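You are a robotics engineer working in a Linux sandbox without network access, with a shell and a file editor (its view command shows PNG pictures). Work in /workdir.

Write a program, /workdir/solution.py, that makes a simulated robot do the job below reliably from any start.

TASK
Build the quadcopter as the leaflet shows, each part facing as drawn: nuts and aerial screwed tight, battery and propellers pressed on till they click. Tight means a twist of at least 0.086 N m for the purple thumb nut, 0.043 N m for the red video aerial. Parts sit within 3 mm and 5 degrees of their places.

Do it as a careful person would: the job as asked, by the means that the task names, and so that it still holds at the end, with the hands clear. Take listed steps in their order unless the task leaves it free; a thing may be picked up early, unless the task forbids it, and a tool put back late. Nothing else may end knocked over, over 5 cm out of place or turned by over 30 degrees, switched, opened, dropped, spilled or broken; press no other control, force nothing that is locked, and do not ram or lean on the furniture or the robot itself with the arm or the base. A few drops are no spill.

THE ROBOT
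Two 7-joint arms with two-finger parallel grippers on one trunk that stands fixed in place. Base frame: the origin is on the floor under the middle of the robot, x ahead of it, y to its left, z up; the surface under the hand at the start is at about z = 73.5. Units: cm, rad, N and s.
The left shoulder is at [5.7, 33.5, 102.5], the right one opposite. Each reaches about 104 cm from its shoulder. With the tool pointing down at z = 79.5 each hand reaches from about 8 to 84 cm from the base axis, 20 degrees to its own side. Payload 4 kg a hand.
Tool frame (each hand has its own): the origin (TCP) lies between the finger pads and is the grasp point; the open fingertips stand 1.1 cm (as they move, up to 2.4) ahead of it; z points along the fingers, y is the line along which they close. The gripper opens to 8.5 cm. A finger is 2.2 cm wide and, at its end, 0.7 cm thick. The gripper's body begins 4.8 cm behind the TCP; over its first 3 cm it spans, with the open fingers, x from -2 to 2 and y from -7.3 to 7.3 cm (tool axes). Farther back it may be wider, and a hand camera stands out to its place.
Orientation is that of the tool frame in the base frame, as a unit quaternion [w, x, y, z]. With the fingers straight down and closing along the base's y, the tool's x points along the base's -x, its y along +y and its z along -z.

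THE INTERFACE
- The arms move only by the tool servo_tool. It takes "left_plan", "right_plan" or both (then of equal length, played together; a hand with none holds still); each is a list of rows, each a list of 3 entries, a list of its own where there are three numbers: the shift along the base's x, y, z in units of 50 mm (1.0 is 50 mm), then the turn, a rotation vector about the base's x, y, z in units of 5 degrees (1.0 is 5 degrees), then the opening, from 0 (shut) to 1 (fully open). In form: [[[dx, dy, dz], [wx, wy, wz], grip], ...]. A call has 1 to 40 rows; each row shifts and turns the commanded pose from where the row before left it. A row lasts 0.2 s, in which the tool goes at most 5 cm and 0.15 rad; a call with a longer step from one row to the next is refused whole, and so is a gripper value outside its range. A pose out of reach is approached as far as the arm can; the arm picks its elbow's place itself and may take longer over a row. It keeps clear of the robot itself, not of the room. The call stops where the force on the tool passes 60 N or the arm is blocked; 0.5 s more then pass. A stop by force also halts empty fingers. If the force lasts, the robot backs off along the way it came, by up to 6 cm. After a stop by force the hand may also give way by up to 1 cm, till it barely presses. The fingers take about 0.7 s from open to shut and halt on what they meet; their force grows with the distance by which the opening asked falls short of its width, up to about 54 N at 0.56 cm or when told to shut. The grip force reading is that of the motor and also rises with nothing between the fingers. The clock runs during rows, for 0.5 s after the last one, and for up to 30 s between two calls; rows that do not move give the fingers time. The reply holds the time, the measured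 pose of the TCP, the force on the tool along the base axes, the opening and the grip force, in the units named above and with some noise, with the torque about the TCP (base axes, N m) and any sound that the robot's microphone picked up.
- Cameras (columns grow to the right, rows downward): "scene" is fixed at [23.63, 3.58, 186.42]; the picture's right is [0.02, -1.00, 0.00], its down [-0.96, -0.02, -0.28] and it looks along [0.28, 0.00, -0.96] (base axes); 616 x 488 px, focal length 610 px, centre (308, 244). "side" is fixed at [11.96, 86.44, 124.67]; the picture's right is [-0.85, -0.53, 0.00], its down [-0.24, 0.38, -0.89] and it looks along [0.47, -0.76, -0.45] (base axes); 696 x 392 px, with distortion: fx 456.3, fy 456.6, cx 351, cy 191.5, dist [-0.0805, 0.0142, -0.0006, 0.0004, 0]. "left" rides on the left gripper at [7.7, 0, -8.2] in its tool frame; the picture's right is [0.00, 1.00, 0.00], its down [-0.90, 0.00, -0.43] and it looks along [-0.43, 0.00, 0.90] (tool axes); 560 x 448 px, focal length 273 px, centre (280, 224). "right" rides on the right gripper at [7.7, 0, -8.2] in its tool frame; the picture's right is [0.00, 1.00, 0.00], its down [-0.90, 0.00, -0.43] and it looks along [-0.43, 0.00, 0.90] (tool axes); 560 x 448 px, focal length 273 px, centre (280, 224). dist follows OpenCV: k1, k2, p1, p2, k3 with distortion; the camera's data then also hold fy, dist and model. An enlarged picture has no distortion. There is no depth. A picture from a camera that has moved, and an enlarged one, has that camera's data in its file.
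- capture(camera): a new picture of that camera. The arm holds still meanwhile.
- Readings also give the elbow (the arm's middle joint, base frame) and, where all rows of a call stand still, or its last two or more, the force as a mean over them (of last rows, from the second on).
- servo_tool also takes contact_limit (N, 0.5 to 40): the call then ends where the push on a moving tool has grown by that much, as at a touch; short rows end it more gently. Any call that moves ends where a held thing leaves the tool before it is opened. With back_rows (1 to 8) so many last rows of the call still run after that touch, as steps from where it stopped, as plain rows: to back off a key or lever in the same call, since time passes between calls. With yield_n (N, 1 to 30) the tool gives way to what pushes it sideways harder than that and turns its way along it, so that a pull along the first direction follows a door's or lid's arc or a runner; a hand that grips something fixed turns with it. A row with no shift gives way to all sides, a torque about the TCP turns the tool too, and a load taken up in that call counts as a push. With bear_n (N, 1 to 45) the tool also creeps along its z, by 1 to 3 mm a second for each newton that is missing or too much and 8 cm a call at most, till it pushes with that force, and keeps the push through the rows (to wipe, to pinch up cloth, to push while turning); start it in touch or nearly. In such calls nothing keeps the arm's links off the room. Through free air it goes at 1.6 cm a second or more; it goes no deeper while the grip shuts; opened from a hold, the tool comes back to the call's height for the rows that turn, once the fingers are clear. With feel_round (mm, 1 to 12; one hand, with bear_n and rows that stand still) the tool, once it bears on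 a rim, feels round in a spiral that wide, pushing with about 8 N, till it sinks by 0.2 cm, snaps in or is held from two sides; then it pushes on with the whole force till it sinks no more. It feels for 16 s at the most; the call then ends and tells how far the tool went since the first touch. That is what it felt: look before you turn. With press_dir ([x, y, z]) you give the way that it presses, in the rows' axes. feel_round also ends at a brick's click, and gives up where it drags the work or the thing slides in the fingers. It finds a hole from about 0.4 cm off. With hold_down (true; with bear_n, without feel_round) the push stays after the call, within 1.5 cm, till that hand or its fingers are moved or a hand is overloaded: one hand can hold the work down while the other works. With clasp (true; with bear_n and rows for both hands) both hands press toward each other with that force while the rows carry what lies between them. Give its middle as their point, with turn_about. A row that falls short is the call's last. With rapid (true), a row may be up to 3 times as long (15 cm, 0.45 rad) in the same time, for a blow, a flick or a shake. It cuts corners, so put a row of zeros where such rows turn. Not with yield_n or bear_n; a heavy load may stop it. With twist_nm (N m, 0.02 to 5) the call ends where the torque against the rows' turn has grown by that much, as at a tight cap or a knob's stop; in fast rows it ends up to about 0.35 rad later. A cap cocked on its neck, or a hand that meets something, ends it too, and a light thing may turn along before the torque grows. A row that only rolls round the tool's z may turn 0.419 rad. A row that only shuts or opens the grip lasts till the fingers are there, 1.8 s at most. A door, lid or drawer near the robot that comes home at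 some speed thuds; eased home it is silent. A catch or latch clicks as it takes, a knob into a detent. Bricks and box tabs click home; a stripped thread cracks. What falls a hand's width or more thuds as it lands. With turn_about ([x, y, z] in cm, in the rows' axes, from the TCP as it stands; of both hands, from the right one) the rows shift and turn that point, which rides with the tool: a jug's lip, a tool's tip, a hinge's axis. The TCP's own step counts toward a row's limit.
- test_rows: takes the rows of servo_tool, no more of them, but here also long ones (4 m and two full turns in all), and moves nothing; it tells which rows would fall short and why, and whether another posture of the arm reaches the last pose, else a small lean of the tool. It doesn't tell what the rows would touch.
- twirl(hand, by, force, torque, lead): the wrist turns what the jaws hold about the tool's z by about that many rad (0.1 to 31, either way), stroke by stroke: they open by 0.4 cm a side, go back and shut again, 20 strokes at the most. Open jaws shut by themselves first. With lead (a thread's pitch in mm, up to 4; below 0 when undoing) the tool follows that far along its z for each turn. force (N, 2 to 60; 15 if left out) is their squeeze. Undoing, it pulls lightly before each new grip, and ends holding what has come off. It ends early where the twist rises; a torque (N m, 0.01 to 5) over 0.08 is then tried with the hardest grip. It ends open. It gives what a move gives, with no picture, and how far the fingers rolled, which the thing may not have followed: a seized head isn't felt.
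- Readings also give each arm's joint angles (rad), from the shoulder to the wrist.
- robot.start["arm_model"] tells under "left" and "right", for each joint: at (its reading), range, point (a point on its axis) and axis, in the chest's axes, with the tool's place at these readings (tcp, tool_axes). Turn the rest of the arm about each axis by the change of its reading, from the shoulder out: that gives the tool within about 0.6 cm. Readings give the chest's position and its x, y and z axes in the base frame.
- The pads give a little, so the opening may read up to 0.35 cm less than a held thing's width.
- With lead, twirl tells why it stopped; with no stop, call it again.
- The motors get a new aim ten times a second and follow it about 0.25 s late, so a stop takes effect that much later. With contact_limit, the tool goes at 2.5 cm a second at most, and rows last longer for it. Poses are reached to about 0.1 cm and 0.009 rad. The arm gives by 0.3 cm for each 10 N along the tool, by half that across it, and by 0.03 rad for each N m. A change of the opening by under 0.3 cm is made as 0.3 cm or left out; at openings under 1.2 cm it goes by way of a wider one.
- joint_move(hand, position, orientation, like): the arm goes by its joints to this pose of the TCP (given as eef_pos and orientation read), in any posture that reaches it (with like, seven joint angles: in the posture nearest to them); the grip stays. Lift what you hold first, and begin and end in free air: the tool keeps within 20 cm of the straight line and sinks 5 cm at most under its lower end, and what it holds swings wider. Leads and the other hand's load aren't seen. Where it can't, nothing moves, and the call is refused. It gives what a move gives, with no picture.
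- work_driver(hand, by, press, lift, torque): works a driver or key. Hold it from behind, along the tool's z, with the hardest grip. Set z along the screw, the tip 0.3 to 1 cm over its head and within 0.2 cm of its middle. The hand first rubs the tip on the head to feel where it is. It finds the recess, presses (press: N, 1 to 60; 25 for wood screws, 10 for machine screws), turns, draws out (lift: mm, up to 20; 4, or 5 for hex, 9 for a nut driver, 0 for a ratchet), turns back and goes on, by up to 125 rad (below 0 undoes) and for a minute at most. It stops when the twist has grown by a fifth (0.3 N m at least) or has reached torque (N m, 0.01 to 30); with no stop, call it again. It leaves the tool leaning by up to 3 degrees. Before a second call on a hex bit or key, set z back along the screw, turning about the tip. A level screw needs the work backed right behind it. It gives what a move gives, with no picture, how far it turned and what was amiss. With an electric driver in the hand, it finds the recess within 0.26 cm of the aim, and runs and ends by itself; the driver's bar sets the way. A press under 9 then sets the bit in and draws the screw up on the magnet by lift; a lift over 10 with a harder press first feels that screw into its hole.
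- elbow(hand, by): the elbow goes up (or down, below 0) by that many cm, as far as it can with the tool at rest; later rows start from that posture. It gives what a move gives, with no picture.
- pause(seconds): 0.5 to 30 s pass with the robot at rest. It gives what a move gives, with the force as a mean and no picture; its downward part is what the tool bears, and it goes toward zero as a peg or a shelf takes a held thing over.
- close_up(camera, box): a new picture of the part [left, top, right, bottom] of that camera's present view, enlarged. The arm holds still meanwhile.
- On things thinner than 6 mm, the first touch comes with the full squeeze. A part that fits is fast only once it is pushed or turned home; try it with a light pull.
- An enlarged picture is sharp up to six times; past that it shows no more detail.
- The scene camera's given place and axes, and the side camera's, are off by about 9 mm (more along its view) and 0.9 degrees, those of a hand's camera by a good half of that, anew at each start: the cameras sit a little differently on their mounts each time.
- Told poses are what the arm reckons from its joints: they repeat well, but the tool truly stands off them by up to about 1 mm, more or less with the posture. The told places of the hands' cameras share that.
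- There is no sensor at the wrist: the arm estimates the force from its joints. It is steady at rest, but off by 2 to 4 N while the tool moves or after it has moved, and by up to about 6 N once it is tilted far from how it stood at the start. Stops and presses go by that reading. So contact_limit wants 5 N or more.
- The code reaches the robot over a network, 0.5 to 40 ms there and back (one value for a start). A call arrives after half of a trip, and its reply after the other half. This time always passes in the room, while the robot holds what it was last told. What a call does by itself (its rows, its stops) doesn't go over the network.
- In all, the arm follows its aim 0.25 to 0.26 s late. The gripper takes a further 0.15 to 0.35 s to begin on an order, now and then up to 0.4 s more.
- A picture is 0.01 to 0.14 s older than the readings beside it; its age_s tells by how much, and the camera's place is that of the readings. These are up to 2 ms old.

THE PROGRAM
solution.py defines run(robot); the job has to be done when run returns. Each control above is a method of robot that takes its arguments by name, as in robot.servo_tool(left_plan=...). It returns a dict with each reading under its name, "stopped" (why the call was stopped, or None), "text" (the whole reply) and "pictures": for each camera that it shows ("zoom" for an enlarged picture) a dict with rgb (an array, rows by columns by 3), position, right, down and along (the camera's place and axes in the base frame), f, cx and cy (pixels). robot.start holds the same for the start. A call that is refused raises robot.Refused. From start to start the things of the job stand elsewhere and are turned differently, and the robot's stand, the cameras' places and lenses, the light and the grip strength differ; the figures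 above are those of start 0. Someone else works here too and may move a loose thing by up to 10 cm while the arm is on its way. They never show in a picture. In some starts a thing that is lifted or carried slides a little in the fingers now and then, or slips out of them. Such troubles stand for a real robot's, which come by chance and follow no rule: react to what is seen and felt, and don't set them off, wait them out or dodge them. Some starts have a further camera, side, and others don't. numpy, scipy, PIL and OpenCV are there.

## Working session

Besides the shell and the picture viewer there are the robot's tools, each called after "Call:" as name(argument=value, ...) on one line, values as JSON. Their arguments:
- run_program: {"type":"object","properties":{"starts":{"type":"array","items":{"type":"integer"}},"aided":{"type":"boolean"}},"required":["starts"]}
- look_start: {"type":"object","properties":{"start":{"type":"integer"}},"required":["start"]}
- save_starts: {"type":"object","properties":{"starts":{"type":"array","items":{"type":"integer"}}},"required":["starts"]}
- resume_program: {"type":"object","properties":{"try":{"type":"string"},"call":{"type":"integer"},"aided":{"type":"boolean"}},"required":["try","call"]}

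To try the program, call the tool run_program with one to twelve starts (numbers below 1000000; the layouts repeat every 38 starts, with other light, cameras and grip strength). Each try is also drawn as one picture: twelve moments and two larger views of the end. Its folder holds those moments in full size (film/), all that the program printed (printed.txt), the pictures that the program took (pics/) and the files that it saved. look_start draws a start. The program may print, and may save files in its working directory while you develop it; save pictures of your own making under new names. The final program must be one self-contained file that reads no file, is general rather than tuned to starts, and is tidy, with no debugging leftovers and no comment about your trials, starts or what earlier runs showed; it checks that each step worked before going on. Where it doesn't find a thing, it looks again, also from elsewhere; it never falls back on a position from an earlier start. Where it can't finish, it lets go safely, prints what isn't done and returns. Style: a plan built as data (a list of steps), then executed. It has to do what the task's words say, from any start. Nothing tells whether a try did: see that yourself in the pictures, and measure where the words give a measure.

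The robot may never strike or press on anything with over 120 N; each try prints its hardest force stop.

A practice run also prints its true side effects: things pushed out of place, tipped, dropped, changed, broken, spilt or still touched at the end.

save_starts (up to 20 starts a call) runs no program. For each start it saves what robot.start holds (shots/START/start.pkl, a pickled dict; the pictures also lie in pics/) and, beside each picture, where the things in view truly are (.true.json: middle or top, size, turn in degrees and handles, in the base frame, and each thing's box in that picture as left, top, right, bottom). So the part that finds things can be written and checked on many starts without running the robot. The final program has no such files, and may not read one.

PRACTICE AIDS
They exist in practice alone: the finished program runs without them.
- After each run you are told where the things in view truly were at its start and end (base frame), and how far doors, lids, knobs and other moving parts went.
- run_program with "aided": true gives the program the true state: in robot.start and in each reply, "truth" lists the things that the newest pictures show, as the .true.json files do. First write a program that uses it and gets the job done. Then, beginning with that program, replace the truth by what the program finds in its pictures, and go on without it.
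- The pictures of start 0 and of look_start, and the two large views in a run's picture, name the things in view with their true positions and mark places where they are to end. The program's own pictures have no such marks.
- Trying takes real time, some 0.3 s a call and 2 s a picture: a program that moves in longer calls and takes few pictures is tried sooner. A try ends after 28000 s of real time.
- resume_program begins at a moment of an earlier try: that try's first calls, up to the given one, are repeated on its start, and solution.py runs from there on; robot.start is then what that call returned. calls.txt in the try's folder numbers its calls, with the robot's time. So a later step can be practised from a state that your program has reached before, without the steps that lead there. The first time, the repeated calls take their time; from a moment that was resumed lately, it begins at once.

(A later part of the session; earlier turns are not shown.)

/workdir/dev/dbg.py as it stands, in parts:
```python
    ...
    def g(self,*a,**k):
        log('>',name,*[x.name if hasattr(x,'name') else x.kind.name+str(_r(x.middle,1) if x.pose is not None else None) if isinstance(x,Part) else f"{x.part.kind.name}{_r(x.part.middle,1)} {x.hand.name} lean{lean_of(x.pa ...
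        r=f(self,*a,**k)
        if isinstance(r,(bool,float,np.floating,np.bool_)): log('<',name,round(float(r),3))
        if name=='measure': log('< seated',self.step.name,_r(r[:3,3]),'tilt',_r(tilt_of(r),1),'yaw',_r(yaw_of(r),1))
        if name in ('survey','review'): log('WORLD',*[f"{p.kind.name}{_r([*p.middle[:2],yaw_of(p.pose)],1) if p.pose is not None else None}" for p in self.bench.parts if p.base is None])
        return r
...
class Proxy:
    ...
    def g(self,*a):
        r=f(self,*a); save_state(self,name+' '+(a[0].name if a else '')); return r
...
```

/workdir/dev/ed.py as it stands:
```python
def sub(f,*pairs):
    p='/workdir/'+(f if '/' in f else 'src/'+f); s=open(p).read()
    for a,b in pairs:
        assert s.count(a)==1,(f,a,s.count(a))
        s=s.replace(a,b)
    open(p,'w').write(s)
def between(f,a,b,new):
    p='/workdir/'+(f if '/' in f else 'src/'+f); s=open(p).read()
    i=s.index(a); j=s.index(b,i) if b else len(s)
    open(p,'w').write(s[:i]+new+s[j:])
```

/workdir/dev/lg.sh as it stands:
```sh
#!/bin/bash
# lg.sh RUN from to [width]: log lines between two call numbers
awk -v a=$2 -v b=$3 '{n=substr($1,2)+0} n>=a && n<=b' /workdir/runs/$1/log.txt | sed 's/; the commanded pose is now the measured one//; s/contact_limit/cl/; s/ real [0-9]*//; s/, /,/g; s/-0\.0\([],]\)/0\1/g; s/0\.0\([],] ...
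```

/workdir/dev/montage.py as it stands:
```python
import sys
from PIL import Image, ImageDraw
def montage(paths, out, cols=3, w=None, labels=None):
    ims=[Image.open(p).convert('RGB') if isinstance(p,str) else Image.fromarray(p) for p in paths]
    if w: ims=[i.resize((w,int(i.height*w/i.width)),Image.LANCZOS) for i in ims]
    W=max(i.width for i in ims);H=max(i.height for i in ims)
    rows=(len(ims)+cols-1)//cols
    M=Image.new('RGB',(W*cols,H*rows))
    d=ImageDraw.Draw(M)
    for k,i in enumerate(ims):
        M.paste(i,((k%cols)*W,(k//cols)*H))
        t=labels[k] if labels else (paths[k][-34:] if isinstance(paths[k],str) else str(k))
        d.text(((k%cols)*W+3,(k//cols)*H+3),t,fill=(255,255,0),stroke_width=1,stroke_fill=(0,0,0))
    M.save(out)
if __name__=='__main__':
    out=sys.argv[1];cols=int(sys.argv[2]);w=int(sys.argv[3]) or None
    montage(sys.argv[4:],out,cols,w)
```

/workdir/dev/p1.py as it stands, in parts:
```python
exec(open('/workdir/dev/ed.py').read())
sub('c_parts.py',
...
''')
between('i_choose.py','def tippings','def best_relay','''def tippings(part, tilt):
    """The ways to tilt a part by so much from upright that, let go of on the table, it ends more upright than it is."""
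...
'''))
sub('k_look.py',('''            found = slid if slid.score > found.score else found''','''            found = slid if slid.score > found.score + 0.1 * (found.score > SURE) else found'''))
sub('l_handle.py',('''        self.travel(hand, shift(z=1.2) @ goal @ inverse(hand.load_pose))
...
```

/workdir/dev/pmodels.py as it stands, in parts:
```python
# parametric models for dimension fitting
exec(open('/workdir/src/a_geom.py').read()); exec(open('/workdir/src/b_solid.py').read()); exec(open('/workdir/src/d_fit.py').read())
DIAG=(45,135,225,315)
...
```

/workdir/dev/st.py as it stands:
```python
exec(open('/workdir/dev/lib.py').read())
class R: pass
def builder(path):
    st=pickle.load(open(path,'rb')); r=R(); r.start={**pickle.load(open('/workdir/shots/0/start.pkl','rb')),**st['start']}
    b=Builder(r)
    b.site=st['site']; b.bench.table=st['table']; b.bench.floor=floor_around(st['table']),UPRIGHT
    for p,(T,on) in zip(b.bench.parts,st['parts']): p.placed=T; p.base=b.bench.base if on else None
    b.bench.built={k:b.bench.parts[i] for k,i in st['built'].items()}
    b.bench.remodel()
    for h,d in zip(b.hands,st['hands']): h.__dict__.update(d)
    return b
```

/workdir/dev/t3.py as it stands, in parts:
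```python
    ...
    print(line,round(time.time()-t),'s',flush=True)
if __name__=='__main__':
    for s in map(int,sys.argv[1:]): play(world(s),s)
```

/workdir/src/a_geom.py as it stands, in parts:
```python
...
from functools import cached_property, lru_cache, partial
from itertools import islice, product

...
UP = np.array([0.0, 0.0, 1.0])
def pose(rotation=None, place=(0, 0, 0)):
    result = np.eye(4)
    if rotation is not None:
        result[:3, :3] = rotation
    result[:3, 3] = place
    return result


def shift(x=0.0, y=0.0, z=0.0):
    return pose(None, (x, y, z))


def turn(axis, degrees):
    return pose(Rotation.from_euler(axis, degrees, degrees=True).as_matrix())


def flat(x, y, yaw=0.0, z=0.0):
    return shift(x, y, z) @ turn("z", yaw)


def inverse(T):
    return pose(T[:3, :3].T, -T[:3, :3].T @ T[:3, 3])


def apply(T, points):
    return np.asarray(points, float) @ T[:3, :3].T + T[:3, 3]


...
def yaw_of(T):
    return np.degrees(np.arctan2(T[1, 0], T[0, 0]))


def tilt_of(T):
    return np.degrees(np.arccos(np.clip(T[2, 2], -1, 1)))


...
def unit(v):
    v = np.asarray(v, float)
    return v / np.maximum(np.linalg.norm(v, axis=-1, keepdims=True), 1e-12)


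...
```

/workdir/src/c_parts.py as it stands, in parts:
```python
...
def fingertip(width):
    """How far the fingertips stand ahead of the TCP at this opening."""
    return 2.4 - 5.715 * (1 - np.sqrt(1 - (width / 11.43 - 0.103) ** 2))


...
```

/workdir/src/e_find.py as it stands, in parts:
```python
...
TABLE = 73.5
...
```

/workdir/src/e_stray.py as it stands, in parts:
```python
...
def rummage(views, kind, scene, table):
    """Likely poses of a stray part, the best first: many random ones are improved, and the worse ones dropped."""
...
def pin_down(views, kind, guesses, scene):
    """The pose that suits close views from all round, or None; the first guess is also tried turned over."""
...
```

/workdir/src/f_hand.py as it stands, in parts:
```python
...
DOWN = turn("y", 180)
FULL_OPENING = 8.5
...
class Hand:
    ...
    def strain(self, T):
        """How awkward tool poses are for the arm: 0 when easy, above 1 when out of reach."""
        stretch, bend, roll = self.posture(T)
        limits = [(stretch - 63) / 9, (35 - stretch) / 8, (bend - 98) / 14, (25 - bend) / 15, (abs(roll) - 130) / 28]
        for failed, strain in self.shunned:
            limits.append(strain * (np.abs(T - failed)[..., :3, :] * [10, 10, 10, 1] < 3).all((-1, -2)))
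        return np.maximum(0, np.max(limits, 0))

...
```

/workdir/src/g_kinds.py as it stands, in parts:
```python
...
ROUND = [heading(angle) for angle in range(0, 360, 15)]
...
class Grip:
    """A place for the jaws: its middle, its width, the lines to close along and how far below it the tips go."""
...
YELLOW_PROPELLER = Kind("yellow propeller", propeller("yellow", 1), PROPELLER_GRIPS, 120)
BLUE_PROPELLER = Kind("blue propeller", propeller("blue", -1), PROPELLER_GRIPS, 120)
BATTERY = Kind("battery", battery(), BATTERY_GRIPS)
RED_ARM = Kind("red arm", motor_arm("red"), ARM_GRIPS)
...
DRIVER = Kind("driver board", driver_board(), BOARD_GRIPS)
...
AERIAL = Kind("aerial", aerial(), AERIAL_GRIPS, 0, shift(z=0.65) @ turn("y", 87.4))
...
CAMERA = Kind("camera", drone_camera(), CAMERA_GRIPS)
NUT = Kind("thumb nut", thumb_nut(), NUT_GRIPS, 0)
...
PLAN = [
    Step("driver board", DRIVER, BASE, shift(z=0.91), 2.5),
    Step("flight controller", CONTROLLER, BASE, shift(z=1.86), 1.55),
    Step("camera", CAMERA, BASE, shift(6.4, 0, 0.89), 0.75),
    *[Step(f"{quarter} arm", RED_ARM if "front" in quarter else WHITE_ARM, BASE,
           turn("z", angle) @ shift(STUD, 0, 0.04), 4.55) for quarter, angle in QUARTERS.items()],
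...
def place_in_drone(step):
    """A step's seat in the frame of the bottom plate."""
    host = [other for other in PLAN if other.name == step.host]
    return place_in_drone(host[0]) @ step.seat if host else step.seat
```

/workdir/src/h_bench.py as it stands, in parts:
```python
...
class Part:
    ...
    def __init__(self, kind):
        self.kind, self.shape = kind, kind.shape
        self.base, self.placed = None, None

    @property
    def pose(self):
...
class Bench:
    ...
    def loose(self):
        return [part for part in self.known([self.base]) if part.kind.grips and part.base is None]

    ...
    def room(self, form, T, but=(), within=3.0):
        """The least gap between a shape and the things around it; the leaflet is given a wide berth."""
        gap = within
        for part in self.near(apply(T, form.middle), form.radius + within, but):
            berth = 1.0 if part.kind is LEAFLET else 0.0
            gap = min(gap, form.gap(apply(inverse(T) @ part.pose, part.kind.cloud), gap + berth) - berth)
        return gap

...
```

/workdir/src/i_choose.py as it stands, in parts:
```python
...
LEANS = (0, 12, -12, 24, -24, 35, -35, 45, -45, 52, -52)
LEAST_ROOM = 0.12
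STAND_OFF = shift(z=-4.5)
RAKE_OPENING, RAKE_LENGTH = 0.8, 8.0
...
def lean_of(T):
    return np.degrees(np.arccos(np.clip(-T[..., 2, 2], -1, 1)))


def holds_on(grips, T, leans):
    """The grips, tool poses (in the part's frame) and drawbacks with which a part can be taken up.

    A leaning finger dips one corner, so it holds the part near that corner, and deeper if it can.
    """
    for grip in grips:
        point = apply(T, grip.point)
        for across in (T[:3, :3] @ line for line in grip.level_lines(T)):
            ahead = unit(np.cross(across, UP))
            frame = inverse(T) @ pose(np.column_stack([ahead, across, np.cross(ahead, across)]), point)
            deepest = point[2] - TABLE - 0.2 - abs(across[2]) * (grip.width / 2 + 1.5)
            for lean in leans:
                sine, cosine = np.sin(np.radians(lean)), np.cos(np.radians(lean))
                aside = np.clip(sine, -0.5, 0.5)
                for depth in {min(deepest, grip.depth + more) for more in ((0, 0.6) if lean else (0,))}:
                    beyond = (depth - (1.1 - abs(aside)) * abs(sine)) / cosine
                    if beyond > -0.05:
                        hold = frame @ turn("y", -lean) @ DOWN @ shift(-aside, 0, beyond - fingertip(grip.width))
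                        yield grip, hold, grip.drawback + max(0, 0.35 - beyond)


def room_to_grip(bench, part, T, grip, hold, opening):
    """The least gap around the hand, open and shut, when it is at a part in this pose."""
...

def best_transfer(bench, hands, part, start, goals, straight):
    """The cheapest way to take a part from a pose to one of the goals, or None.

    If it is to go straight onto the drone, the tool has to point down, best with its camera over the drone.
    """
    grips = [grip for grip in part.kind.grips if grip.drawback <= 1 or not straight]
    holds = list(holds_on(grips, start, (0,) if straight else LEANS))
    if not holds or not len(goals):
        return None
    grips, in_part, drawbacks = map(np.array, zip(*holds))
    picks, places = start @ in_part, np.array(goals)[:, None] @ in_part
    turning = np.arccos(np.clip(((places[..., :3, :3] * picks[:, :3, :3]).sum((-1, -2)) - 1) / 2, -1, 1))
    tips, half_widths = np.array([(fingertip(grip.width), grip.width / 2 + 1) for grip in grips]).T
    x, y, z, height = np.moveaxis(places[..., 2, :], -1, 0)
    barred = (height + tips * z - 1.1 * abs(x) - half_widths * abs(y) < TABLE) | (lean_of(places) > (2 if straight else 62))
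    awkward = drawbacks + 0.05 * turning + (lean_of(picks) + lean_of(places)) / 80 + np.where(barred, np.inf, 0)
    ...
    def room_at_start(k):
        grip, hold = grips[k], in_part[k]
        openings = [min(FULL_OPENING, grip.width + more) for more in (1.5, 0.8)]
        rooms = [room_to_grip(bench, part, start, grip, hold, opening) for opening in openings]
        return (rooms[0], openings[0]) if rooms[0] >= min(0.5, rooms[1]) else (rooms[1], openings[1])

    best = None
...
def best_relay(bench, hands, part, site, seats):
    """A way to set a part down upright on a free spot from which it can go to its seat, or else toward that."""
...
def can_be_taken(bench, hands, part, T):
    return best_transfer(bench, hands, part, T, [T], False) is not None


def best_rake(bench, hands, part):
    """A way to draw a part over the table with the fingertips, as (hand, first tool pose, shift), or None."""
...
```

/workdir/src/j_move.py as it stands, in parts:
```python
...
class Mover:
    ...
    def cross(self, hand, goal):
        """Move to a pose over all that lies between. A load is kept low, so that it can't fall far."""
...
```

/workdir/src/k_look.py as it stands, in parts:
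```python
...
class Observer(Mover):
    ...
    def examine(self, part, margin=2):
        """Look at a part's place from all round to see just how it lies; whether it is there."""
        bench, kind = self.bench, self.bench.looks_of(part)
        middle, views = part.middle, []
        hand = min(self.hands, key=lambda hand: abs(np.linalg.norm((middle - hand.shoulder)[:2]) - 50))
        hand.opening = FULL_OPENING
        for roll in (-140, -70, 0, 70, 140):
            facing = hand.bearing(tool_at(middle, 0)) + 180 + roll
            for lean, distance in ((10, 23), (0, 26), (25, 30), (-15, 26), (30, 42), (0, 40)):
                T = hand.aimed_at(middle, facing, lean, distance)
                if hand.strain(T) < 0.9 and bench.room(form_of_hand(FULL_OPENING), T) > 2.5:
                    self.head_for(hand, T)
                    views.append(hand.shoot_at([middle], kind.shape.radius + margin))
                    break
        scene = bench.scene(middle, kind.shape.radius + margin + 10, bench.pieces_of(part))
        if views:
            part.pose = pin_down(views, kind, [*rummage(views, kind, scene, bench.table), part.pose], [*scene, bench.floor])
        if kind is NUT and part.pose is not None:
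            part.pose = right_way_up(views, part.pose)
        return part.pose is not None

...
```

```bash
cd /workdir; for s in 79 86 91 93 95 103 98; do echo "== $s inj $(grep -c INJECT runs/037_start$s/log.txt)"; grep -E "INJECT|TROUBLE|TRUTH" runs/037_start$s/log.txt | tail -12 | sed 's/TROUBLE //' | awk '{k=$0; sub(/^\[[0-9]*\]/,"",k); if(k!=p) print; p=k}' | cut -c1-120; done; for s in 80 96 82 77 84; do echo "$s inj $(grep -c INJECT runs/037_start$s/log.txt) tr $(grep -c TROUBLE runs/037_start$s/log.txt)"; done
```

```text
== 79 inj 10
[1018] TRUTH white motor arm [46.1, 0.4, 76.0] yaw 137.0 tilt 0 foot 73.5
[1018] TRUTH grey flight battery [55.5, -24.7, 75.1] yaw 91.0 tilt 0 foot 73.5
[1125] INJECT yellow propeller 18 29
[1127] the yellow propeller slipped out of the fingers
[1130] TRUTH yellow propeller [62.2, -16.1, 78.8] yaw -46.0 tilt 0 foot 77.7
[1180] there is no way to take the yellow propeller
== 86 inj 2
[67] TRUTH blue motor driver board [49.8, 4.5, 74.6] yaw -94.0 tilt 169 foot 73.3
[134] TRUTH blue motor driver board [42.0, 8.1, 74.1] yaw -50.0 tilt 180 foot 73.5
[255] the camera has slid in the fingers
[256] INJECT camera 4 33
[259] the camera slipped out of the fingers
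[262] TRUTH small drone camera [56.7, 8.8, 76.0] yaw 88.0 tilt 114 foot 74.4
[291] there is no way to take the camera
== 91 inj 1
[104] the blue propeller slipped out of the fingers
[107] TRUTH yellow propeller [65.5, 33.5, 74.6] yaw -135.0 tilt 0 foot 73.5
[179] the driver board slipped out of the fingers
[182] TRUTH drone bottom plate [59.8, -26.0, 76.2] yaw -96.0 tilt 0 foot 73.5
[182] TRUTH blue motor driver board [61.1, -23.5, 75.4] yaw -130.0 tilt 24 foot 73.4
[221] there is no way to take the driver board
== 93 inj 6
[604] TRUTH red video aerial [58.8, 45.2, 74.3] yaw -167.0 tilt 87 foot 73.0
[651] INJECT aerial 7 14
[653] the aerial slipped out of the fingers
[656] TRUTH red video aerial [59.2, 48.5, 74.3] yaw 1.0 tilt 87 foot 73.0
[716] INJECT aerial 16 22
[718] the aerial slipped out of the fingers
[721] TRUTH red video aerial [53.1, -4.8, 78.8] yaw -156.0 tilt 84 foot 77.3
[760] there is no way to take the aerial
== 95 inj 8
[593] the white arm slipped out of the fingers
[596] TRUTH white motor arm [65.5, -8.1, 76.0] yaw -62.0 tilt 0 foot 73.5
[717] INJECT thumb nut 7 12
[719] the thumb nut slipped out of the fingers
[806] there is no way to take the thumb nut
== 103 inj 8
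[506] TRUTH red motor arm [51.1, 2.1, 74.8] yaw 165.0 tilt 90 foot 72.7
[553] INJECT red arm 6 19
[555] the red arm slipped out of the fingers
[558] TRUTH red motor arm [56.5, 6.8, 74.8] yaw 145.0 tilt 90 foot 72.7
[605] INJECT red arm 11 16
[607] the red arm slipped out of the fingers
[610] TRUTH red motor arm [58.3, 8.2, 76.0] yaw 130.0 tilt 0 foot 73.5
[658] INJECT red arm 8 32
[660] the red arm slipped out of the fingers
[663] TRUTH red motor arm [60.7, -2.3, 74.8] yaw -173.0 tilt 90 foot 72.7
[709] INJECT red arm 1 21
[711] the red arm slipped out of the fingers
== 98 inj 2
[123] TRUTH purple flight controller [47.7, -32.0, 74.1] yaw 4.0 tilt 0 foot 73.5
[123] TRUTH yellow propeller [64.6, -54.4, 74.6] yaw -90.0 tilt 0 foot 73.5
[210] INJECT camera 16 22
[212] the camera slipped out of the fingers
[215] TRUTH small drone camera [62.5, -29.1, 76.3] yaw 21.0 tilt 66 foot 74.4
[318] there is no way to take the camera
80 inj 4 tr 5
96 inj 6 tr 7
82 inj 9 tr 10
77 inj 13 tr 18
84 inj 5 tr 5
```

```bash
cd /workdir && cat dev/t6.py; for s in 79:1180 86:291 91:221 93:760 95:806 98:318; do r=${s%:*}; n=${s#*:}; echo $r $(awk -v b=$n '{k=substr($1,2)+0} k<=b' runs/037_start$r/log.txt | grep "pin_down" | tail -1 | cut -c1-60) $(awk -v b=$n '{k=substr($1,2)+0} k<=b' runs/037_start$r/log.txt | grep "pin_down" | tail -10 | awk '{print $(NF-7)}' | tr '\n' ' ') $(ls runs/037_start$r/state_$n.pkl); done
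```

```text
exec(open('/workdir/dev/st.py').read())
ims=[]
for path,kind in (('031_start15/state_919',BATTERY),('031_start19/state_651',RED_ARM),('031_start20/state_943',BLUE_PROPELLER),('031_start4/state_151',CONTROLLER)):
    B=builder(f'/workdir/runs/{path}.pkl'); b=B.bench
    p=min((p for p in b.loose() if p.kind is kind),key=lambda p:np.linalg.norm(p.middle-b.base.middle))
    t=time.time()
    print(path,p.middle.round(1),'tilt',round(tilt_of(p.pose)),'base',b.base.pose[:3,3].round(1),round(yaw_of(b.base.pose)),'room',round(b.room(p.shape,p.pose,[p]),2))
    print('  take',can_be_taken(b,B.hands,p,p.pose),'rake',best_rake(b,B.hands,p) is not None, round(time.time()-t))
    rooms=[]
    for grip,hold,dr in holds_on(kind.grips,p.pose,LEANS):
        r=room_to_grip(b,p,p.pose,grip,hold,min(8.5,grip.width+0.8)); s=min(max(h.strain(p.pose@hold),h.strain(p.pose@hold@STAND_OFF)) for h in B.hands)
        rooms.append((round(r,2),round(float(s),2),[id(g) for g in kind.grips].index(id(grip)),round(lean_of(p.pose@hold))))
    print('  ',len(rooms),sorted((r for r in rooms if r[1]<1),reverse=True)[:6])
    c=b.base.pose[:2,3]; ims.append(plan_view(b,box=(c[0]-20,c[0]+20,c[1]-20,c[1]+20),k=10))
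cv2.imwrite('/workdir/dev/m.png',np.hstack([cv2.resize(i,(400,400)) for i in ims])[...,::-1])
79 [1180] fit#1172 pin_down yellow propeller score 0.86 n2708 0.91 0.86 0.11 0.13 0.86 0.81 0.73 0.61 0.48 0.86 runs/037_start79/state_1180.pkl
86 [210] fit#202 pin_down driver board score 0.89 n7411 d[0.4 0.89 0.60 0.54 0.84 0.84 0.60 0.38 0.51 0.34 0.89 runs/037_start86/state_291.pkl
91 [221] fit#213 pin_down driver board score 0.94 n6874 d[-0. 0.93 0.58 0.54 0.89 0.53 0.93 0.89 0.94 0.55 0.94 runs/037_start91/state_221.pkl
93 [760] fit#752 pin_down aerial score 0.90 n1480 d[0.03, -0. 0.90 0.30 0.30 0.90 0.52 0.90 0.61 0.55 0.54 0.90 runs/037_start93/state_760.pkl
95 [772] fit#764 pin_down thumb nut score 0.33 n1033 d[-0.0, 0.80 0.81 0.80 0.80 0.41 0.42 0.81 0.81 0.43 0.33 runs/037_start95/state_806.pkl
98 [318] fit#310 pin_down camera score 0.34 n1866 d[-0.11, -0 0.92 0.60 0.80 0.69 0.44 0.33 0.48 0.48 0.35 0.34 runs/037_start98/state_318.pkl
```

```bash
cd /workdir && cat > dev/t6.py <<'E'
exec(open('/workdir/dev/st.py').read())
CASES=(('037_start79/state_1180',YELLOW_PROPELLER),('037_start86/state_291',CAMERA),('037_start91/state_221',DRIVER),('037_start93/state_760',AERIAL),('037_start95/state_806',NUT),('037_start98/state_318',CAMERA))
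def case(path,kind):
    B=builder(f'/workdir/runs/{path}.pkl'); b=B.bench
    p=min((p for p in b.loose() if p.kind is kind),key=lambda p:np.linalg.norm(p.middle-b.base.middle))
    return B,b,p
if __name__=='__main__':
  for path,kind in CASES:
    B,b,p=case(path,kind)
    t=time.time()
    print(path,'in drone',apply(inverse(b.base.pose),p.middle).round(1),'tilt',round(tilt_of(p.pose)),'room',round(b.room(p.shape,p.pose,[p]),2),'take',can_be_taken(b,B.hands,p,p.pose),'rake',best_rake(b,B.hands,p) is not None, round(time.time()-t))
    rooms=[]
    for grip,hold,dr in holds_on(kind.grips,p.pose,LEANS):
        r=room_to_grip(b,p,p.pose,grip,hold,min(8.5,grip.width+0.8)); s=min(max(h.strain(p.pose@hold),h.strain(p.pose@hold@STAND_OFF)) for h in B.hands)
        rooms.append((round(float(r),2),round(float(s),2),[id(g) for g in kind.grips].index(id(grip)),round(lean_of(p.pose@hold))))
    print('  ',len(rooms),sorted((r for r in rooms if r[1]<1),reverse=True)[:4])
E
python dev/t6.py; python - <<'E'
exec(open('/workdir/dev/lib.py').read())
ims=[]
for r,ns in (('79',(1174,1178)),('86',(275,287)),('91',(215,219)),('93',(754,758)),('95',(766,770)),('98',(312,316))):
    for n in ns[:1] : 
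        ims.append(cv2.imread(f'/workdir/runs/037_start{r}/v/{n}.png')[...,::-1] if os.path.exists(f'/workdir/runs/037_start{r}/v/{n}.png') else np.zeros((448,560,3),np.uint8))
montage([ (255*(i/255.)**0.8).astype(np.uint8) for i in ims],'/workdir/dev/m.png',3,None,['79','86','91','93','95','98'])
E
```

```text
037_start79/state_1180 in drone [-5.4  7.5  1.7] tilt 151 room 0.37 take False rake False 8
   126 [(-0.29, 0.48, 4, 45), (-0.29, 0.0, 4, 45), (-0.3, 0.69, 4, 52), (-0.3, 0.0, 4, 52)]
037_start86/state_291 in drone [ 23.9 -47.2   1.2] tilt 0 room 3.0 take False rake False 0
   126 []
037_start91/state_221 in drone [-0.7 -2.6  1.8] tilt 24 room 0.01 take False rake False 3
   136 [(-0.02, 0.0, 4, 38), (-0.02, 0.0, 4, 38), (-0.08, 0.75, 4, 21), (-0.08, 0.75, 4, 21)]
037_start93/state_760 in drone [-0.8 -1.5  5.2] tilt 84 room -0.06 take False rake False 9
   168 [(-0.05, 0.0, 3, 35), (-0.05, 0.0, 3, 35), (-0.05, 0.0, 3, 24), (-0.05, 0.0, 3, 24)]
037_start95/state_806 in drone [-6.9 -4.8  0.9] tilt 180 room -0.02 take False rake False 19
   984 [(-0.33, 0.0, 2, 24), (-0.33, 0.0, 2, 24), (-0.35, 0.93, 2, 12), (-0.35, 0.69, 2, 12)]
037_start98/state_318 in drone [3.7 0.6 2.8] tilt 66 room 0.04 take False rake False 4
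   126 [(-0.13, 0.91, 1, 52), (-0.3, 0.68, 1, 45), (-0.3, 0.68, 1, 45), (-0.31, 0.1, 0, 52)]Traceback (most recent call last):
  File "<stdin>", line 5, in <module>
NameError: name 'os' is not defined. Did you mean: 'ns'? Or did you forget to import 'os'?
```

View /workdir/dev/m.png

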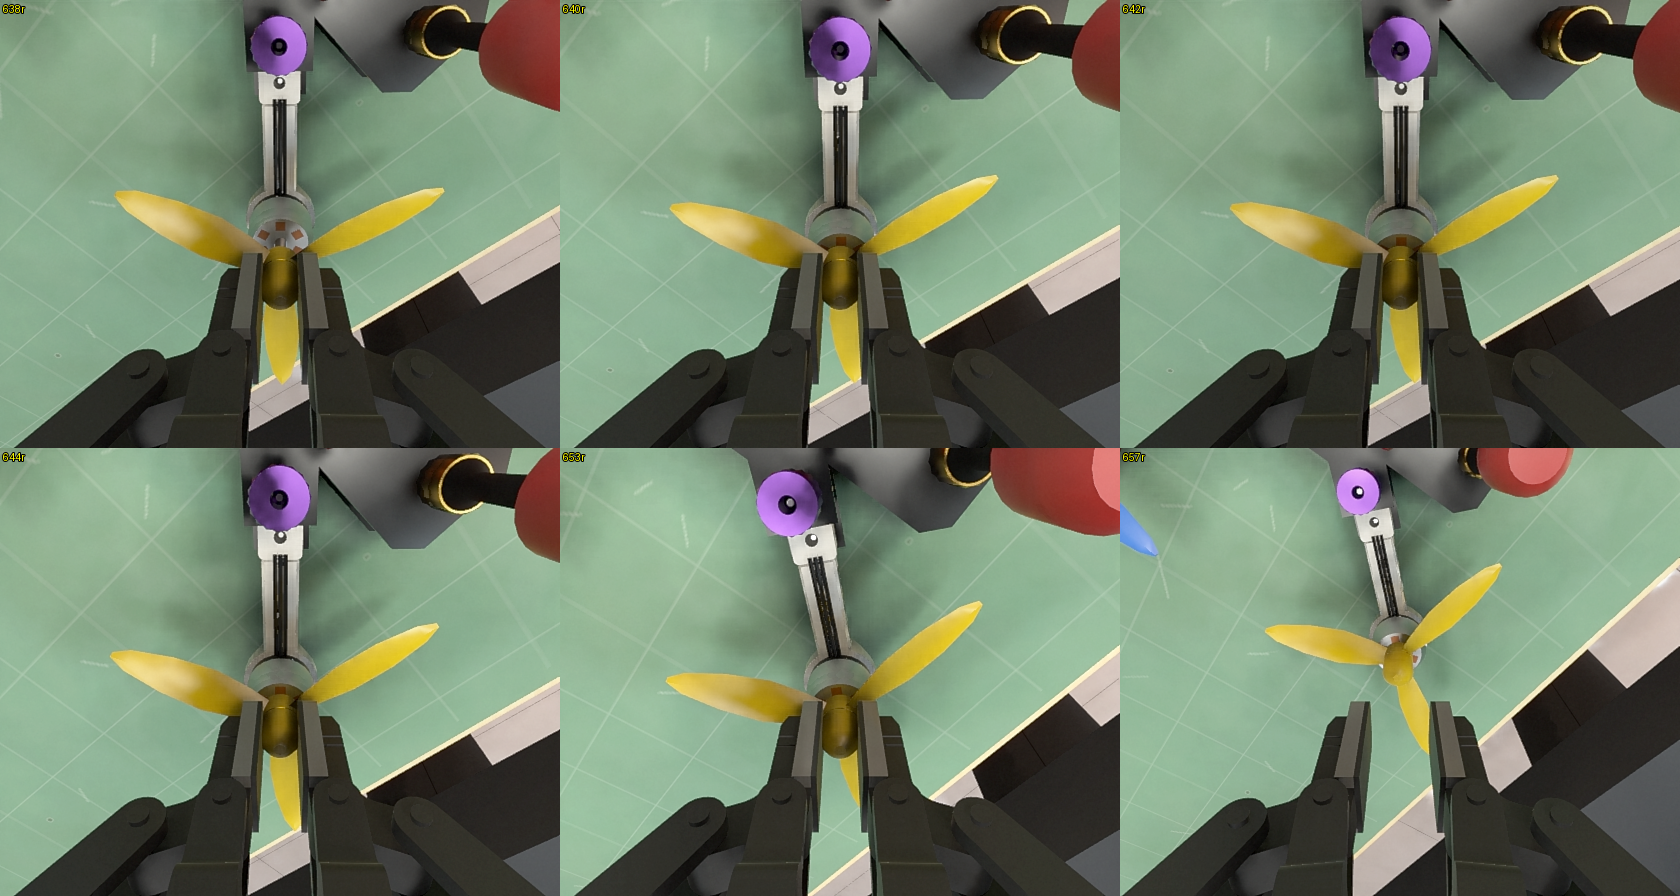

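```bash
cd /workdir && sed -i '1i import os' dev/lib.py && python - <<'E'
exec(open('/workdir/dev/lib.py').read())
ims=[]
for r,n in (('79',1174),('86',None),('91',215),('93',754),('95',766),('98',312)):
    if n is None: im=cv2.imread('/workdir/runs/037_start86/v/scene262.png')[150:300,220:408,::-1]; im=cv2.resize(im,(560,448),interpolation=cv2.INTER_CUBIC)
    else: im=cv2.imread(f'/workdir/runs/037_start{r}/v/{n}.png')[...,::-1]
    ims.append(cv2.resize(im,(420,336),interpolation=cv2.INTER_AREA))
montage([ (255*(i/255.)**0.8).astype(np.uint8) for i in ims],'/workdir/dev/m.png',3,None,['79','86','91','93','95','98'])
E
dev/lg.sh 037_start86 240 292 150 | grep -vE "^\[[0-9]+\] [lr] [0-9j]" | awk '!/measure_load/ || ++n<8' | cut -c1-330 | tail -22
```

```text
[255] > let_go left
[255] > let_go right
[256] INJECT camera 4 33
[259] TROUBLE the camera slipped out of the fingers
[259] > let_go left
[259] > let_go right
[261] > let_go left
[261] > let_go right
[262] TRUTH small drone camera [56.7,8.8,76.0] yaw 88.0 tilt 114 foot 74.4
[262] > review
[291] > examine camera[102.6,28.7,74.7]
[291] < examine 1.0
[291] WORLD leaflet[87.8,-1.3,-1.9] bottom plate[55.3,5.3,89.6] top plate[46.6,41.0,177.3] yellow propeller[44.1,-21.5,30] yellow propeller[64.7,-32.1
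[291] STATE review 
[291] > mount camera
[291] > move_aside camera[102.6,28.7,74.7]
[291] > rake camera[102.6,28.7,74.7]
[291] TROUBLE there is no way to take the camera
[291] > let_go left
[291] > let_go right
[292] > let_go left
[292] > let_go right
```

View /workdir/dev/m.png

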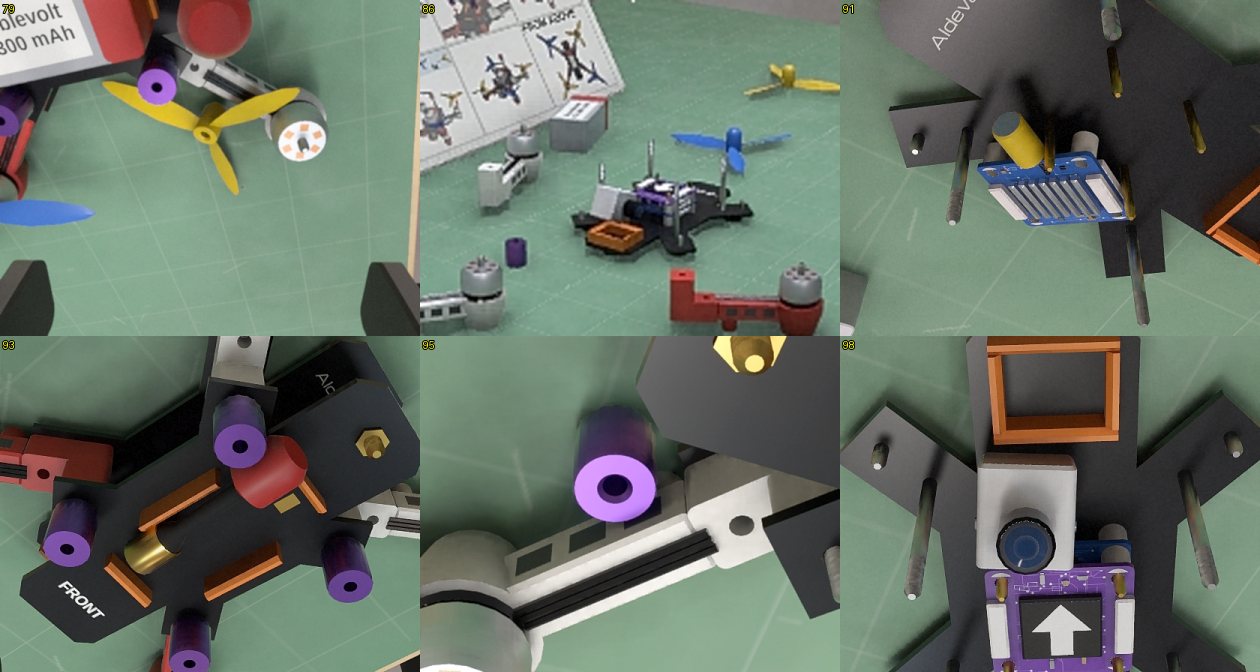

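```bash
cd /workdir && sed -n '/^def fingertip/,$p' src/c_parts.py; sed -n '/^class Shape/,$p' src/b_solid.py
```

```text
def fingertip(width):
    """How far the fingertips stand ahead of the TCP at this opening."""
    return 2.4 - 5.715 * (1 - np.sqrt(1 - (width / 11.43 - 0.103) ** 2))


def gripper(width, margin=0.0):
    """The hand's outer form in the tool frame."""
    tip, half = fingertip(width), width / 2

    def taper(*sections):
        return Solid([[(x, y, z) for x, y in oblong(x0 - margin, x1 + margin, y0 - margin, y1 + margin)]
                      for z, x0, x1, y0, y1 in sections], "unsure")

    finger = [taper((tip - 3.8, -1.1, 1.1, half, half + 0.75), (tip + margin, -1.1, 1.1, half, half + 0.75)),
              taper((tip - 3.8, -0.8, 0.8, half + 0.5, half + 1.6), (tip - 0.5, -0.8, 0.8, half + 0.5, half + 1.4)),
              taper((-7.8, -2, 2, 0.3, 5.8 + 0.35 * half), (tip - 5.4, -2, 2, 0.75 * half, half + 3.3),
                    (tip - 3.8, -1.6, 1.6, half, half + 1.8))]
    return [*around(finger, (0, 180)), taper((-7.8, -2, 2, -4, 4), (-4.8, -2, 2, -4, 4))]


def wrist():
    """What lies behind the hand, in the tool frame: the wrist and its cameras."""
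    return [lathe(0, 0, [(4.8, -36), (4.8, -7.8)], "unsure", 8), block(3, 10.8, 1.8, -12.3, -7.3, "unsure"),
            block(-6.5, 0, 2.5, -12, -6.5, "unsure"), block(0, 8.5, 4.8, -21, -15, "unsure")]


class Shape:
    """The solids of one thing, packed for casting rays and listing edges."""

    def __init__(self, solids):
        self.solids = solids
        self.paints = np.array([PAINT_NAMES.index(solid.paint) for solid in solids])
        self.points = np.concatenate([solid.rings.reshape(-1, 3) for solid in solids])
        planes, edges, self.faces, self.corners = [], [], [], []
        point, face = 0, 0
        for number, solid in enumerate(solids):
            rings = solid.rings
            k, n = rings.shape[:2]
            after = np.roll(rings, -1, 1)
            caps = np.cross(rings[[0, -1]], after[[0, -1]]).sum(1) * [[-1], [1]]
            sides = np.cross(after[1:] - rings[:-1], rings[1:] - after[:-1])
            normals = unit(np.concatenate([caps[:1], sides.reshape(-1, 3), caps[1:]]))
            planes.append(np.c_[normals, (rings.reshape(-1, 3) @ normals.T).max(0)])
            corner = point + np.arange(k * n).reshape(k, n)
            side = face + 1 + np.arange((k - 1) * n).reshape(k - 1, n)
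            band = np.vstack([np.full(n, face), side, np.full(n, side.max() + 1)])
            for columns in ((corner, np.roll(corner, -1, 1), band[:-1], band[1:]),
                            (corner[:-1], corner[1:], np.roll(side, 1, 1), side)):
                edges.append(np.stack([*columns, np.full_like(columns[0], number)], -1).reshape(-1, 5))
            self.faces.append(slice(face, face + len(normals)))
            self.corners.append(slice(point, point + k * n))
            point, face = point + k * n, face + len(normals)
        self.planes, self.edges = np.concatenate(planes), np.concatenate(edges)
        self.middles = np.array([self.points[span].mean(0) for span in self.corners])
        self.radii = np.array([np.linalg.norm(self.points[span] - middle, axis=1).max()
                               for span, middle in zip(self.corners, self.middles)])
        self.middle = (self.points.min(0) + self.points.max(0)) / 2
        self.radius = np.linalg.norm(self.points - self.middle, axis=1).max()

    def cast(self, eye, rays):
        """Distance, paint and surface normal where each unit ray first meets the shape."""
        reach = np.full(len(rays), np.inf)
        paint = np.full(len(rays), MAT)
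        normal = np.zeros((len(rays), 3))
        offsets = self.middles - eye
        near = (offsets ** 2).sum(1)[:, None] - (offsets @ rays.T) ** 2 < self.radii[:, None] ** 2
        for number in np.flatnonzero(near.any(1)):
            which = np.flatnonzero(near[number])
            planes = self.planes[self.faces[number]]
            slope = rays[which] @ planes[:, :3].T + 1e-12
            cross = (planes[:, 3] - planes[:, :3] @ eye) / slope
            entries = np.where(slope < 0, cross, -np.inf)
            entry, leave = entries.max(1), np.where(slope > 0, cross, np.inf).min(1)
            hit = (entry < leave) & (entry > 0) & (entry < reach[which])
            reach[which[hit]] = entry[hit]
            paint[which[hit]] = self.paints[number]
            normal[which[hit]] = planes[entries[hit].argmax(1), :3]
        return reach, paint, normal

    def surface(self, spacing):
        """Points spread over the outside."""
        ends = self.points[self.edges[:, :2]]
        counts = np.ceil(np.linalg.norm(ends[:, 1] - ends[:, 0], axis=1) / spacing).astype(int) + 1
        points = [np.linspace(a, b, count) for (a, b), count in zip(ends, counts)]
        across = np.arange(-self.radius, self.radius, spacing)
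        grid = np.stack(np.meshgrid(across, across, [0.0]), -1).reshape(-1, 3)
        for axis, sign in product(range(3), (1, -1)):
            eye = self.middle + 300 * sign * np.roll(UP, axis)
            rays = unit(self.middle + np.roll(grid, axis, 1) - eye)
            reach = self.cast(eye, rays)[0]
            points.append((eye + rays * np.minimum(reach, 1e3)[:, None])[np.isfinite(reach)])
        points = np.concatenate(points)
        return points[np.unique(np.rint(points / (0.6 * spacing)), axis=0, return_index=True)[1]]

    def gap(self, points, within=3.0):
        """How near the points come to the shape (a low estimate); below 0 if one is inside."""
        nearest = within
        for faces, corners in zip(self.faces, self.corners):
            box = self.points[corners]
            close = points[((points > box.min(0) - nearest) & (points < box.max(0) + nearest)).all(1)]
            if len(close):
                nearest = min(nearest, (close @ self.planes[faces, :3].T - self.planes[faces, 3]).max(1).min())
        return nearest


def apart(shape, A, B):
    """How far a shape's points lie apart, at most, between two poses."""
    return np.linalg.norm(apply(A, shape.points) - apply(B, shape.points), axis=1).max()
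```

```bash
cd /workdir && python - <<'E'
exec(open('/workdir/dev/ed.py').read())
sub('k_look.py',
 ('''        if views:
            part.pose = pin_down(views, kind, [*rummage(views, kind, scene, bench.table), part.pose], [*scene, bench.floor])
''','''        guesses = [*rummage(views, kind, scene, bench.table), part.pose] if views else []
        part.pose = pin_down(views, kind, guesses, [*scene, bench.floor]) if guesses else None
'''))
sub('h_bench.py',('''        self.base, self.placed = None, None
''','''        self.base, self.placed = None, None
        self.pinches = []
'''))
sub('i_choose.py',
 ('''def holds_on(grips, T, leans):''','''def jaws_at(point, across):
    """The frame at a point that has its y along the closing line and its z as nearly upright as may be."""
    ahead = unit(np.cross(across, UP))
    return pose(np.column_stack([ahead, across, np.cross(ahead, across)]), point)


def holds_on(grips, T, leans):'''),
 ('''            ahead = unit(np.cross(across, UP))
            frame = inverse(T) @ pose(np.column_stack([ahead, across, np.cross(ahead, across)]), point)
''','''            frame = inverse(T) @ jaws_at(point, across)
'''),
 ('''def best_transfer(bench, hands, part, start, goals, straight):''','''def pinch(part, tips):
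    """The grip and the hold that fingers get with their tips in this pose, or None if they don't meet it squarely."""
    points = apply(inverse(tips), part.cloud)
    points = points[(abs(points[:, 0]) < 1.1) & (points[:, 2] < 0)]
    low, high = points[:, 1].min(), points[:, 1].max()
    inner = points[(abs(points[:, 0]) < 0.9) & (points[:, 2] < -0.25)]
    sides = [inner[abs(inner[:, 1] - y) < 0.07][:, ::2] for y in (low, high)]
    if not (0.5 < high - low < 7.5 and all(map(len, sides))):
        return None
    if cKDTree(sides[0]).query(sides[1])[0].min() > 0.15 + 0.15 * (high - low):
        return None
    frame = inverse(part.pose) @ tips @ shift(y=(low + high) / 2)
    x, z = np.concatenate(sides).mean(0)
    return Grip(apply(frame, (x, 0, z)), high - low, [frame[:3, 1]], -z), frame @ shift(z=-fingertip(high - low))


def seek_pinches(bench, hands, part):
    """Makeshift grips, holds and drawbacks for a part that lies where none of its grips has room."""
    generator, found = np.random.default_rng(), []
    lines = np.array([line for grip in part.kind.grips for line in grip.lines]) @ part.pose[:3, :3].T
    lines = lines[abs(lines[:, 2]) < 0.7]
    for _ in range(PINCH_TRIALS if len(lines) else 0):
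        lean, aside, depth = generator.uniform((-50, -0.8, 0.3), (50, 0.8, 1.0))
        tips = jaws_at(generator.choice(part.cloud), generator.choice(lines)) @ turn("y", lean) @ DOWN @ shift(aside, 0, depth)
        grip, hold = pinch(part, tips) or (None, None)
        if grip and min(hand.strain(part.pose @ hold) for hand in hands) < 1:
            if room_to_grip(bench, part, part.pose, grip, hold, grip.width + PLAYS[-1]) > LEAST_ROOM:
                found.append((grip, hold, 3 - min(grip.depth, 0.7) + 0.1 * np.linalg.norm(grip.point - part.shape.middle)))
        if len(found) == 60:
            break
    return found


def best_transfer(bench, hands, part, start, goals, straight):'''),
 ('''    holds = list(holds_on(grips, start, (0,) if straight else LEANS))
''','''    holds = list(holds_on(grips, start, (0,)) if straight else chain(holds_on(grips, start, LEANS), part.pinches))
'''),
 ('''        openings = [min(FULL_OPENING, grip.width + more) for more in (1.5, 0.8)]
        rooms = [room_to_grip(bench, part, start, grip, hold, opening) for opening in openings]
        return (rooms[0], openings[0]) if rooms[0] >= min(0.5, rooms[1]) else (rooms[1], openings[1])
''','''        openings = [min(FULL_OPENING, grip.width + play) for play in PLAYS]
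        rooms = [room_to_grip(bench, part, start, grip, hold, opening) for opening in openings]
        return (rooms[0], openings[0]) if rooms[0] >= min(0.5, rooms[1]) else (rooms[1], openings[1])
'''),
 ('''LEAST_ROOM = 0.12
''','''PLAYS = (1.5, 0.8)
LEAST_ROOM = 0.12
PINCH_TRIALS = 8000
'''))
sub('a_geom.py',("import islice, product","import chain, islice, product"))
E
cat > dev/t9.py <<'E'
src=open('/workdir/dev/t6.py').read().split("if __name__")[0]; exec(src)
CASES=CASES[:1]+CASES[2:]+(('031_start15/state_919',BATTERY),('031_start19/state_651',RED_ARM),('031_start20/state_943',BLUE_PROPELLER))
for path,kind in CASES:
    B,b,p=case(path,kind); t=time.time()
    p.pinches=seek_pinches(b,B.hands,p); t1=time.time()-t
    rooms=sorted((round(float(room_to_grip(b,p,p.pose,g,h,g.width+PLAYS[-1])),2) for g,h,d in p.pinches),reverse=True)
    step=next(s for s in PLAN if s.kind is kind and s.name not in b.built); site=np.r_[b.base.pose[:2,3],yaw_of(b.base.pose)]
    seats=[flat(*site,TABLE)@place_in_drone(step)@turn('z',s) for s in kind.spins]
    tr=best_relay(b,B.hands,p,site,seats) if can_be_taken(b,B.hands,p,p.pose) else None
    print(path,kind.name,len(p.pinches),f'{t1:.0f}s',rooms[:4],tr and f'{tr.hand.name} w{tr.grip.width:.2f} d{tr.grip.depth:.2f} pt{np.round(tr.grip.point,1)} lean{lean_of(p.pose@tr.hold):.0f}/{lean_of(tr.goal@tr.hold):.0f} tilt{tilt_of(tr.goal):.0f} cost{tr.cost:.2f}',f'{time.time()-t:.0f}s',flush=True)
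E
python dev/t9.py
```

```text
037_start79/state_1180 yellow propeller 3 3s [0.51, 0.5, 0.43] right w1.45 d1.05 pt[-0.1 -0.1  0. ] lean33/53 tilt80 cost3.82 18s
037_start91/state_221 driver board 43 16s [0.26, 0.24, 0.22, 0.21] right w3.90 d0.60 pt[-1.  -0.   0.8] lean23/1 tilt0 cost3.24 25s
037_start93/state_760 aerial 8 62s [0.19, 0.16, 0.14, 0.14] left w7.21 d0.44 pt[0.5 0.2 3.6] lean6/6 tilt84 cost3.39 110s
037_start95/state_806 thumb nut 0 26s [] None 38s
037_start98/state_318 camera 60 3s [1.0, 1.0, 1.0, 0.99] right w1.37 d0.63 pt[ 2.  -0.   1.5] lean10/46 tilt10 cost3.35 20s
031_start15/state_919 battery 60 29s [1.0, 1.0, 1.0, 1.0] right w3.51 d0.50 pt[3.  0.  0.6] lean12/12 tilt179 cost2.71 80s
031_start19/state_651 red arm 60 2s [1.0, 1.0, 1.0, 1.0] left w4.12 d0.33 pt[7.2 1.  2.1] lean15/50 tilt40 cost3.90 11s
031_start20/state_943 blue propeller 3 5s [0.29, 0.15, 0.15] right w1.42 d0.38 pt[-0.   0.   1.6] lean13/11 tilt0 cost3.73 46s
```

```bash
cd /workdir && cat > /tmp/t.py <<'E'
src=open('/workdir/dev/t6.py').read().split("if __name__")[0]; exec(src)
B,b,p=case(*CASES[4]); g=np.random.default_rng(0)
lines=np.array(ROUND)@p.pose[:3,:3].T; out=[]
t=time.time()
for _ in range(9000):
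    lean,aside,depth=g.uniform((-50,-.8,.3),(50,.8,1.0))
    ac=unit(g.choice(lines)+g.normal(0,.05)*np.array([1,1,0]))
    tips=jaws_at(g.choice(p.cloud),ac)@turn('y',lean)@DOWN@shift(aside,0,depth)
    r=pinch(p,tips)
    if r:
        out.append((room_to_grip(b,p,p.pose,*r,r[0].width+.5),room_to_grip(b,p,p.pose,*r,r[0].width+.8),lean,yaw_of(inverse(b.base.pose)@tips),r[0].depth,*(inverse(r[1])@np.r_[r[0].point,1])[:1]))
print(len(out),time.time()-t); print(np.round(sorted(out,reverse=True)[:8],2))
E
python /tmp/t.py
```

```text
8292 92.4254949092865
[[ 2.0000e-02 -1.2000e-01 -1.5400e+01 -5.4060e+01  6.9000e-01  8.5000e-01]
 [-5.0000e-02 -1.1000e-01  2.9100e+01 -2.5050e+01  4.1000e-01  7.9000e-01]
 [-5.0000e-02 -1.1000e-01 -1.6100e+01 -5.4810e+01  5.5000e-01  7.3000e-01]
 [-5.0000e-02 -1.9000e-01  3.2310e+01 -2.5540e+01  2.8000e-01  6.9000e-01]
 [-5.0000e-02 -1.5000e-01  8.2300e+00  1.2579e+02  7.3000e-01 -7.8000e-01]
 [-7.0000e-02 -1.0000e-01  2.3790e+01  1.2577e+02  4.7000e-01 -7.5000e-01]
 [-8.0000e-02 -1.4000e-01  2.3100e+00  1.2447e+02  3.4000e-01 -6.3000e-01]
 [-1.0000e-01 -2.0000e-01  2.8180e+01 -2.5180e+01  4.4000e-01  7.6000e-01]]
```

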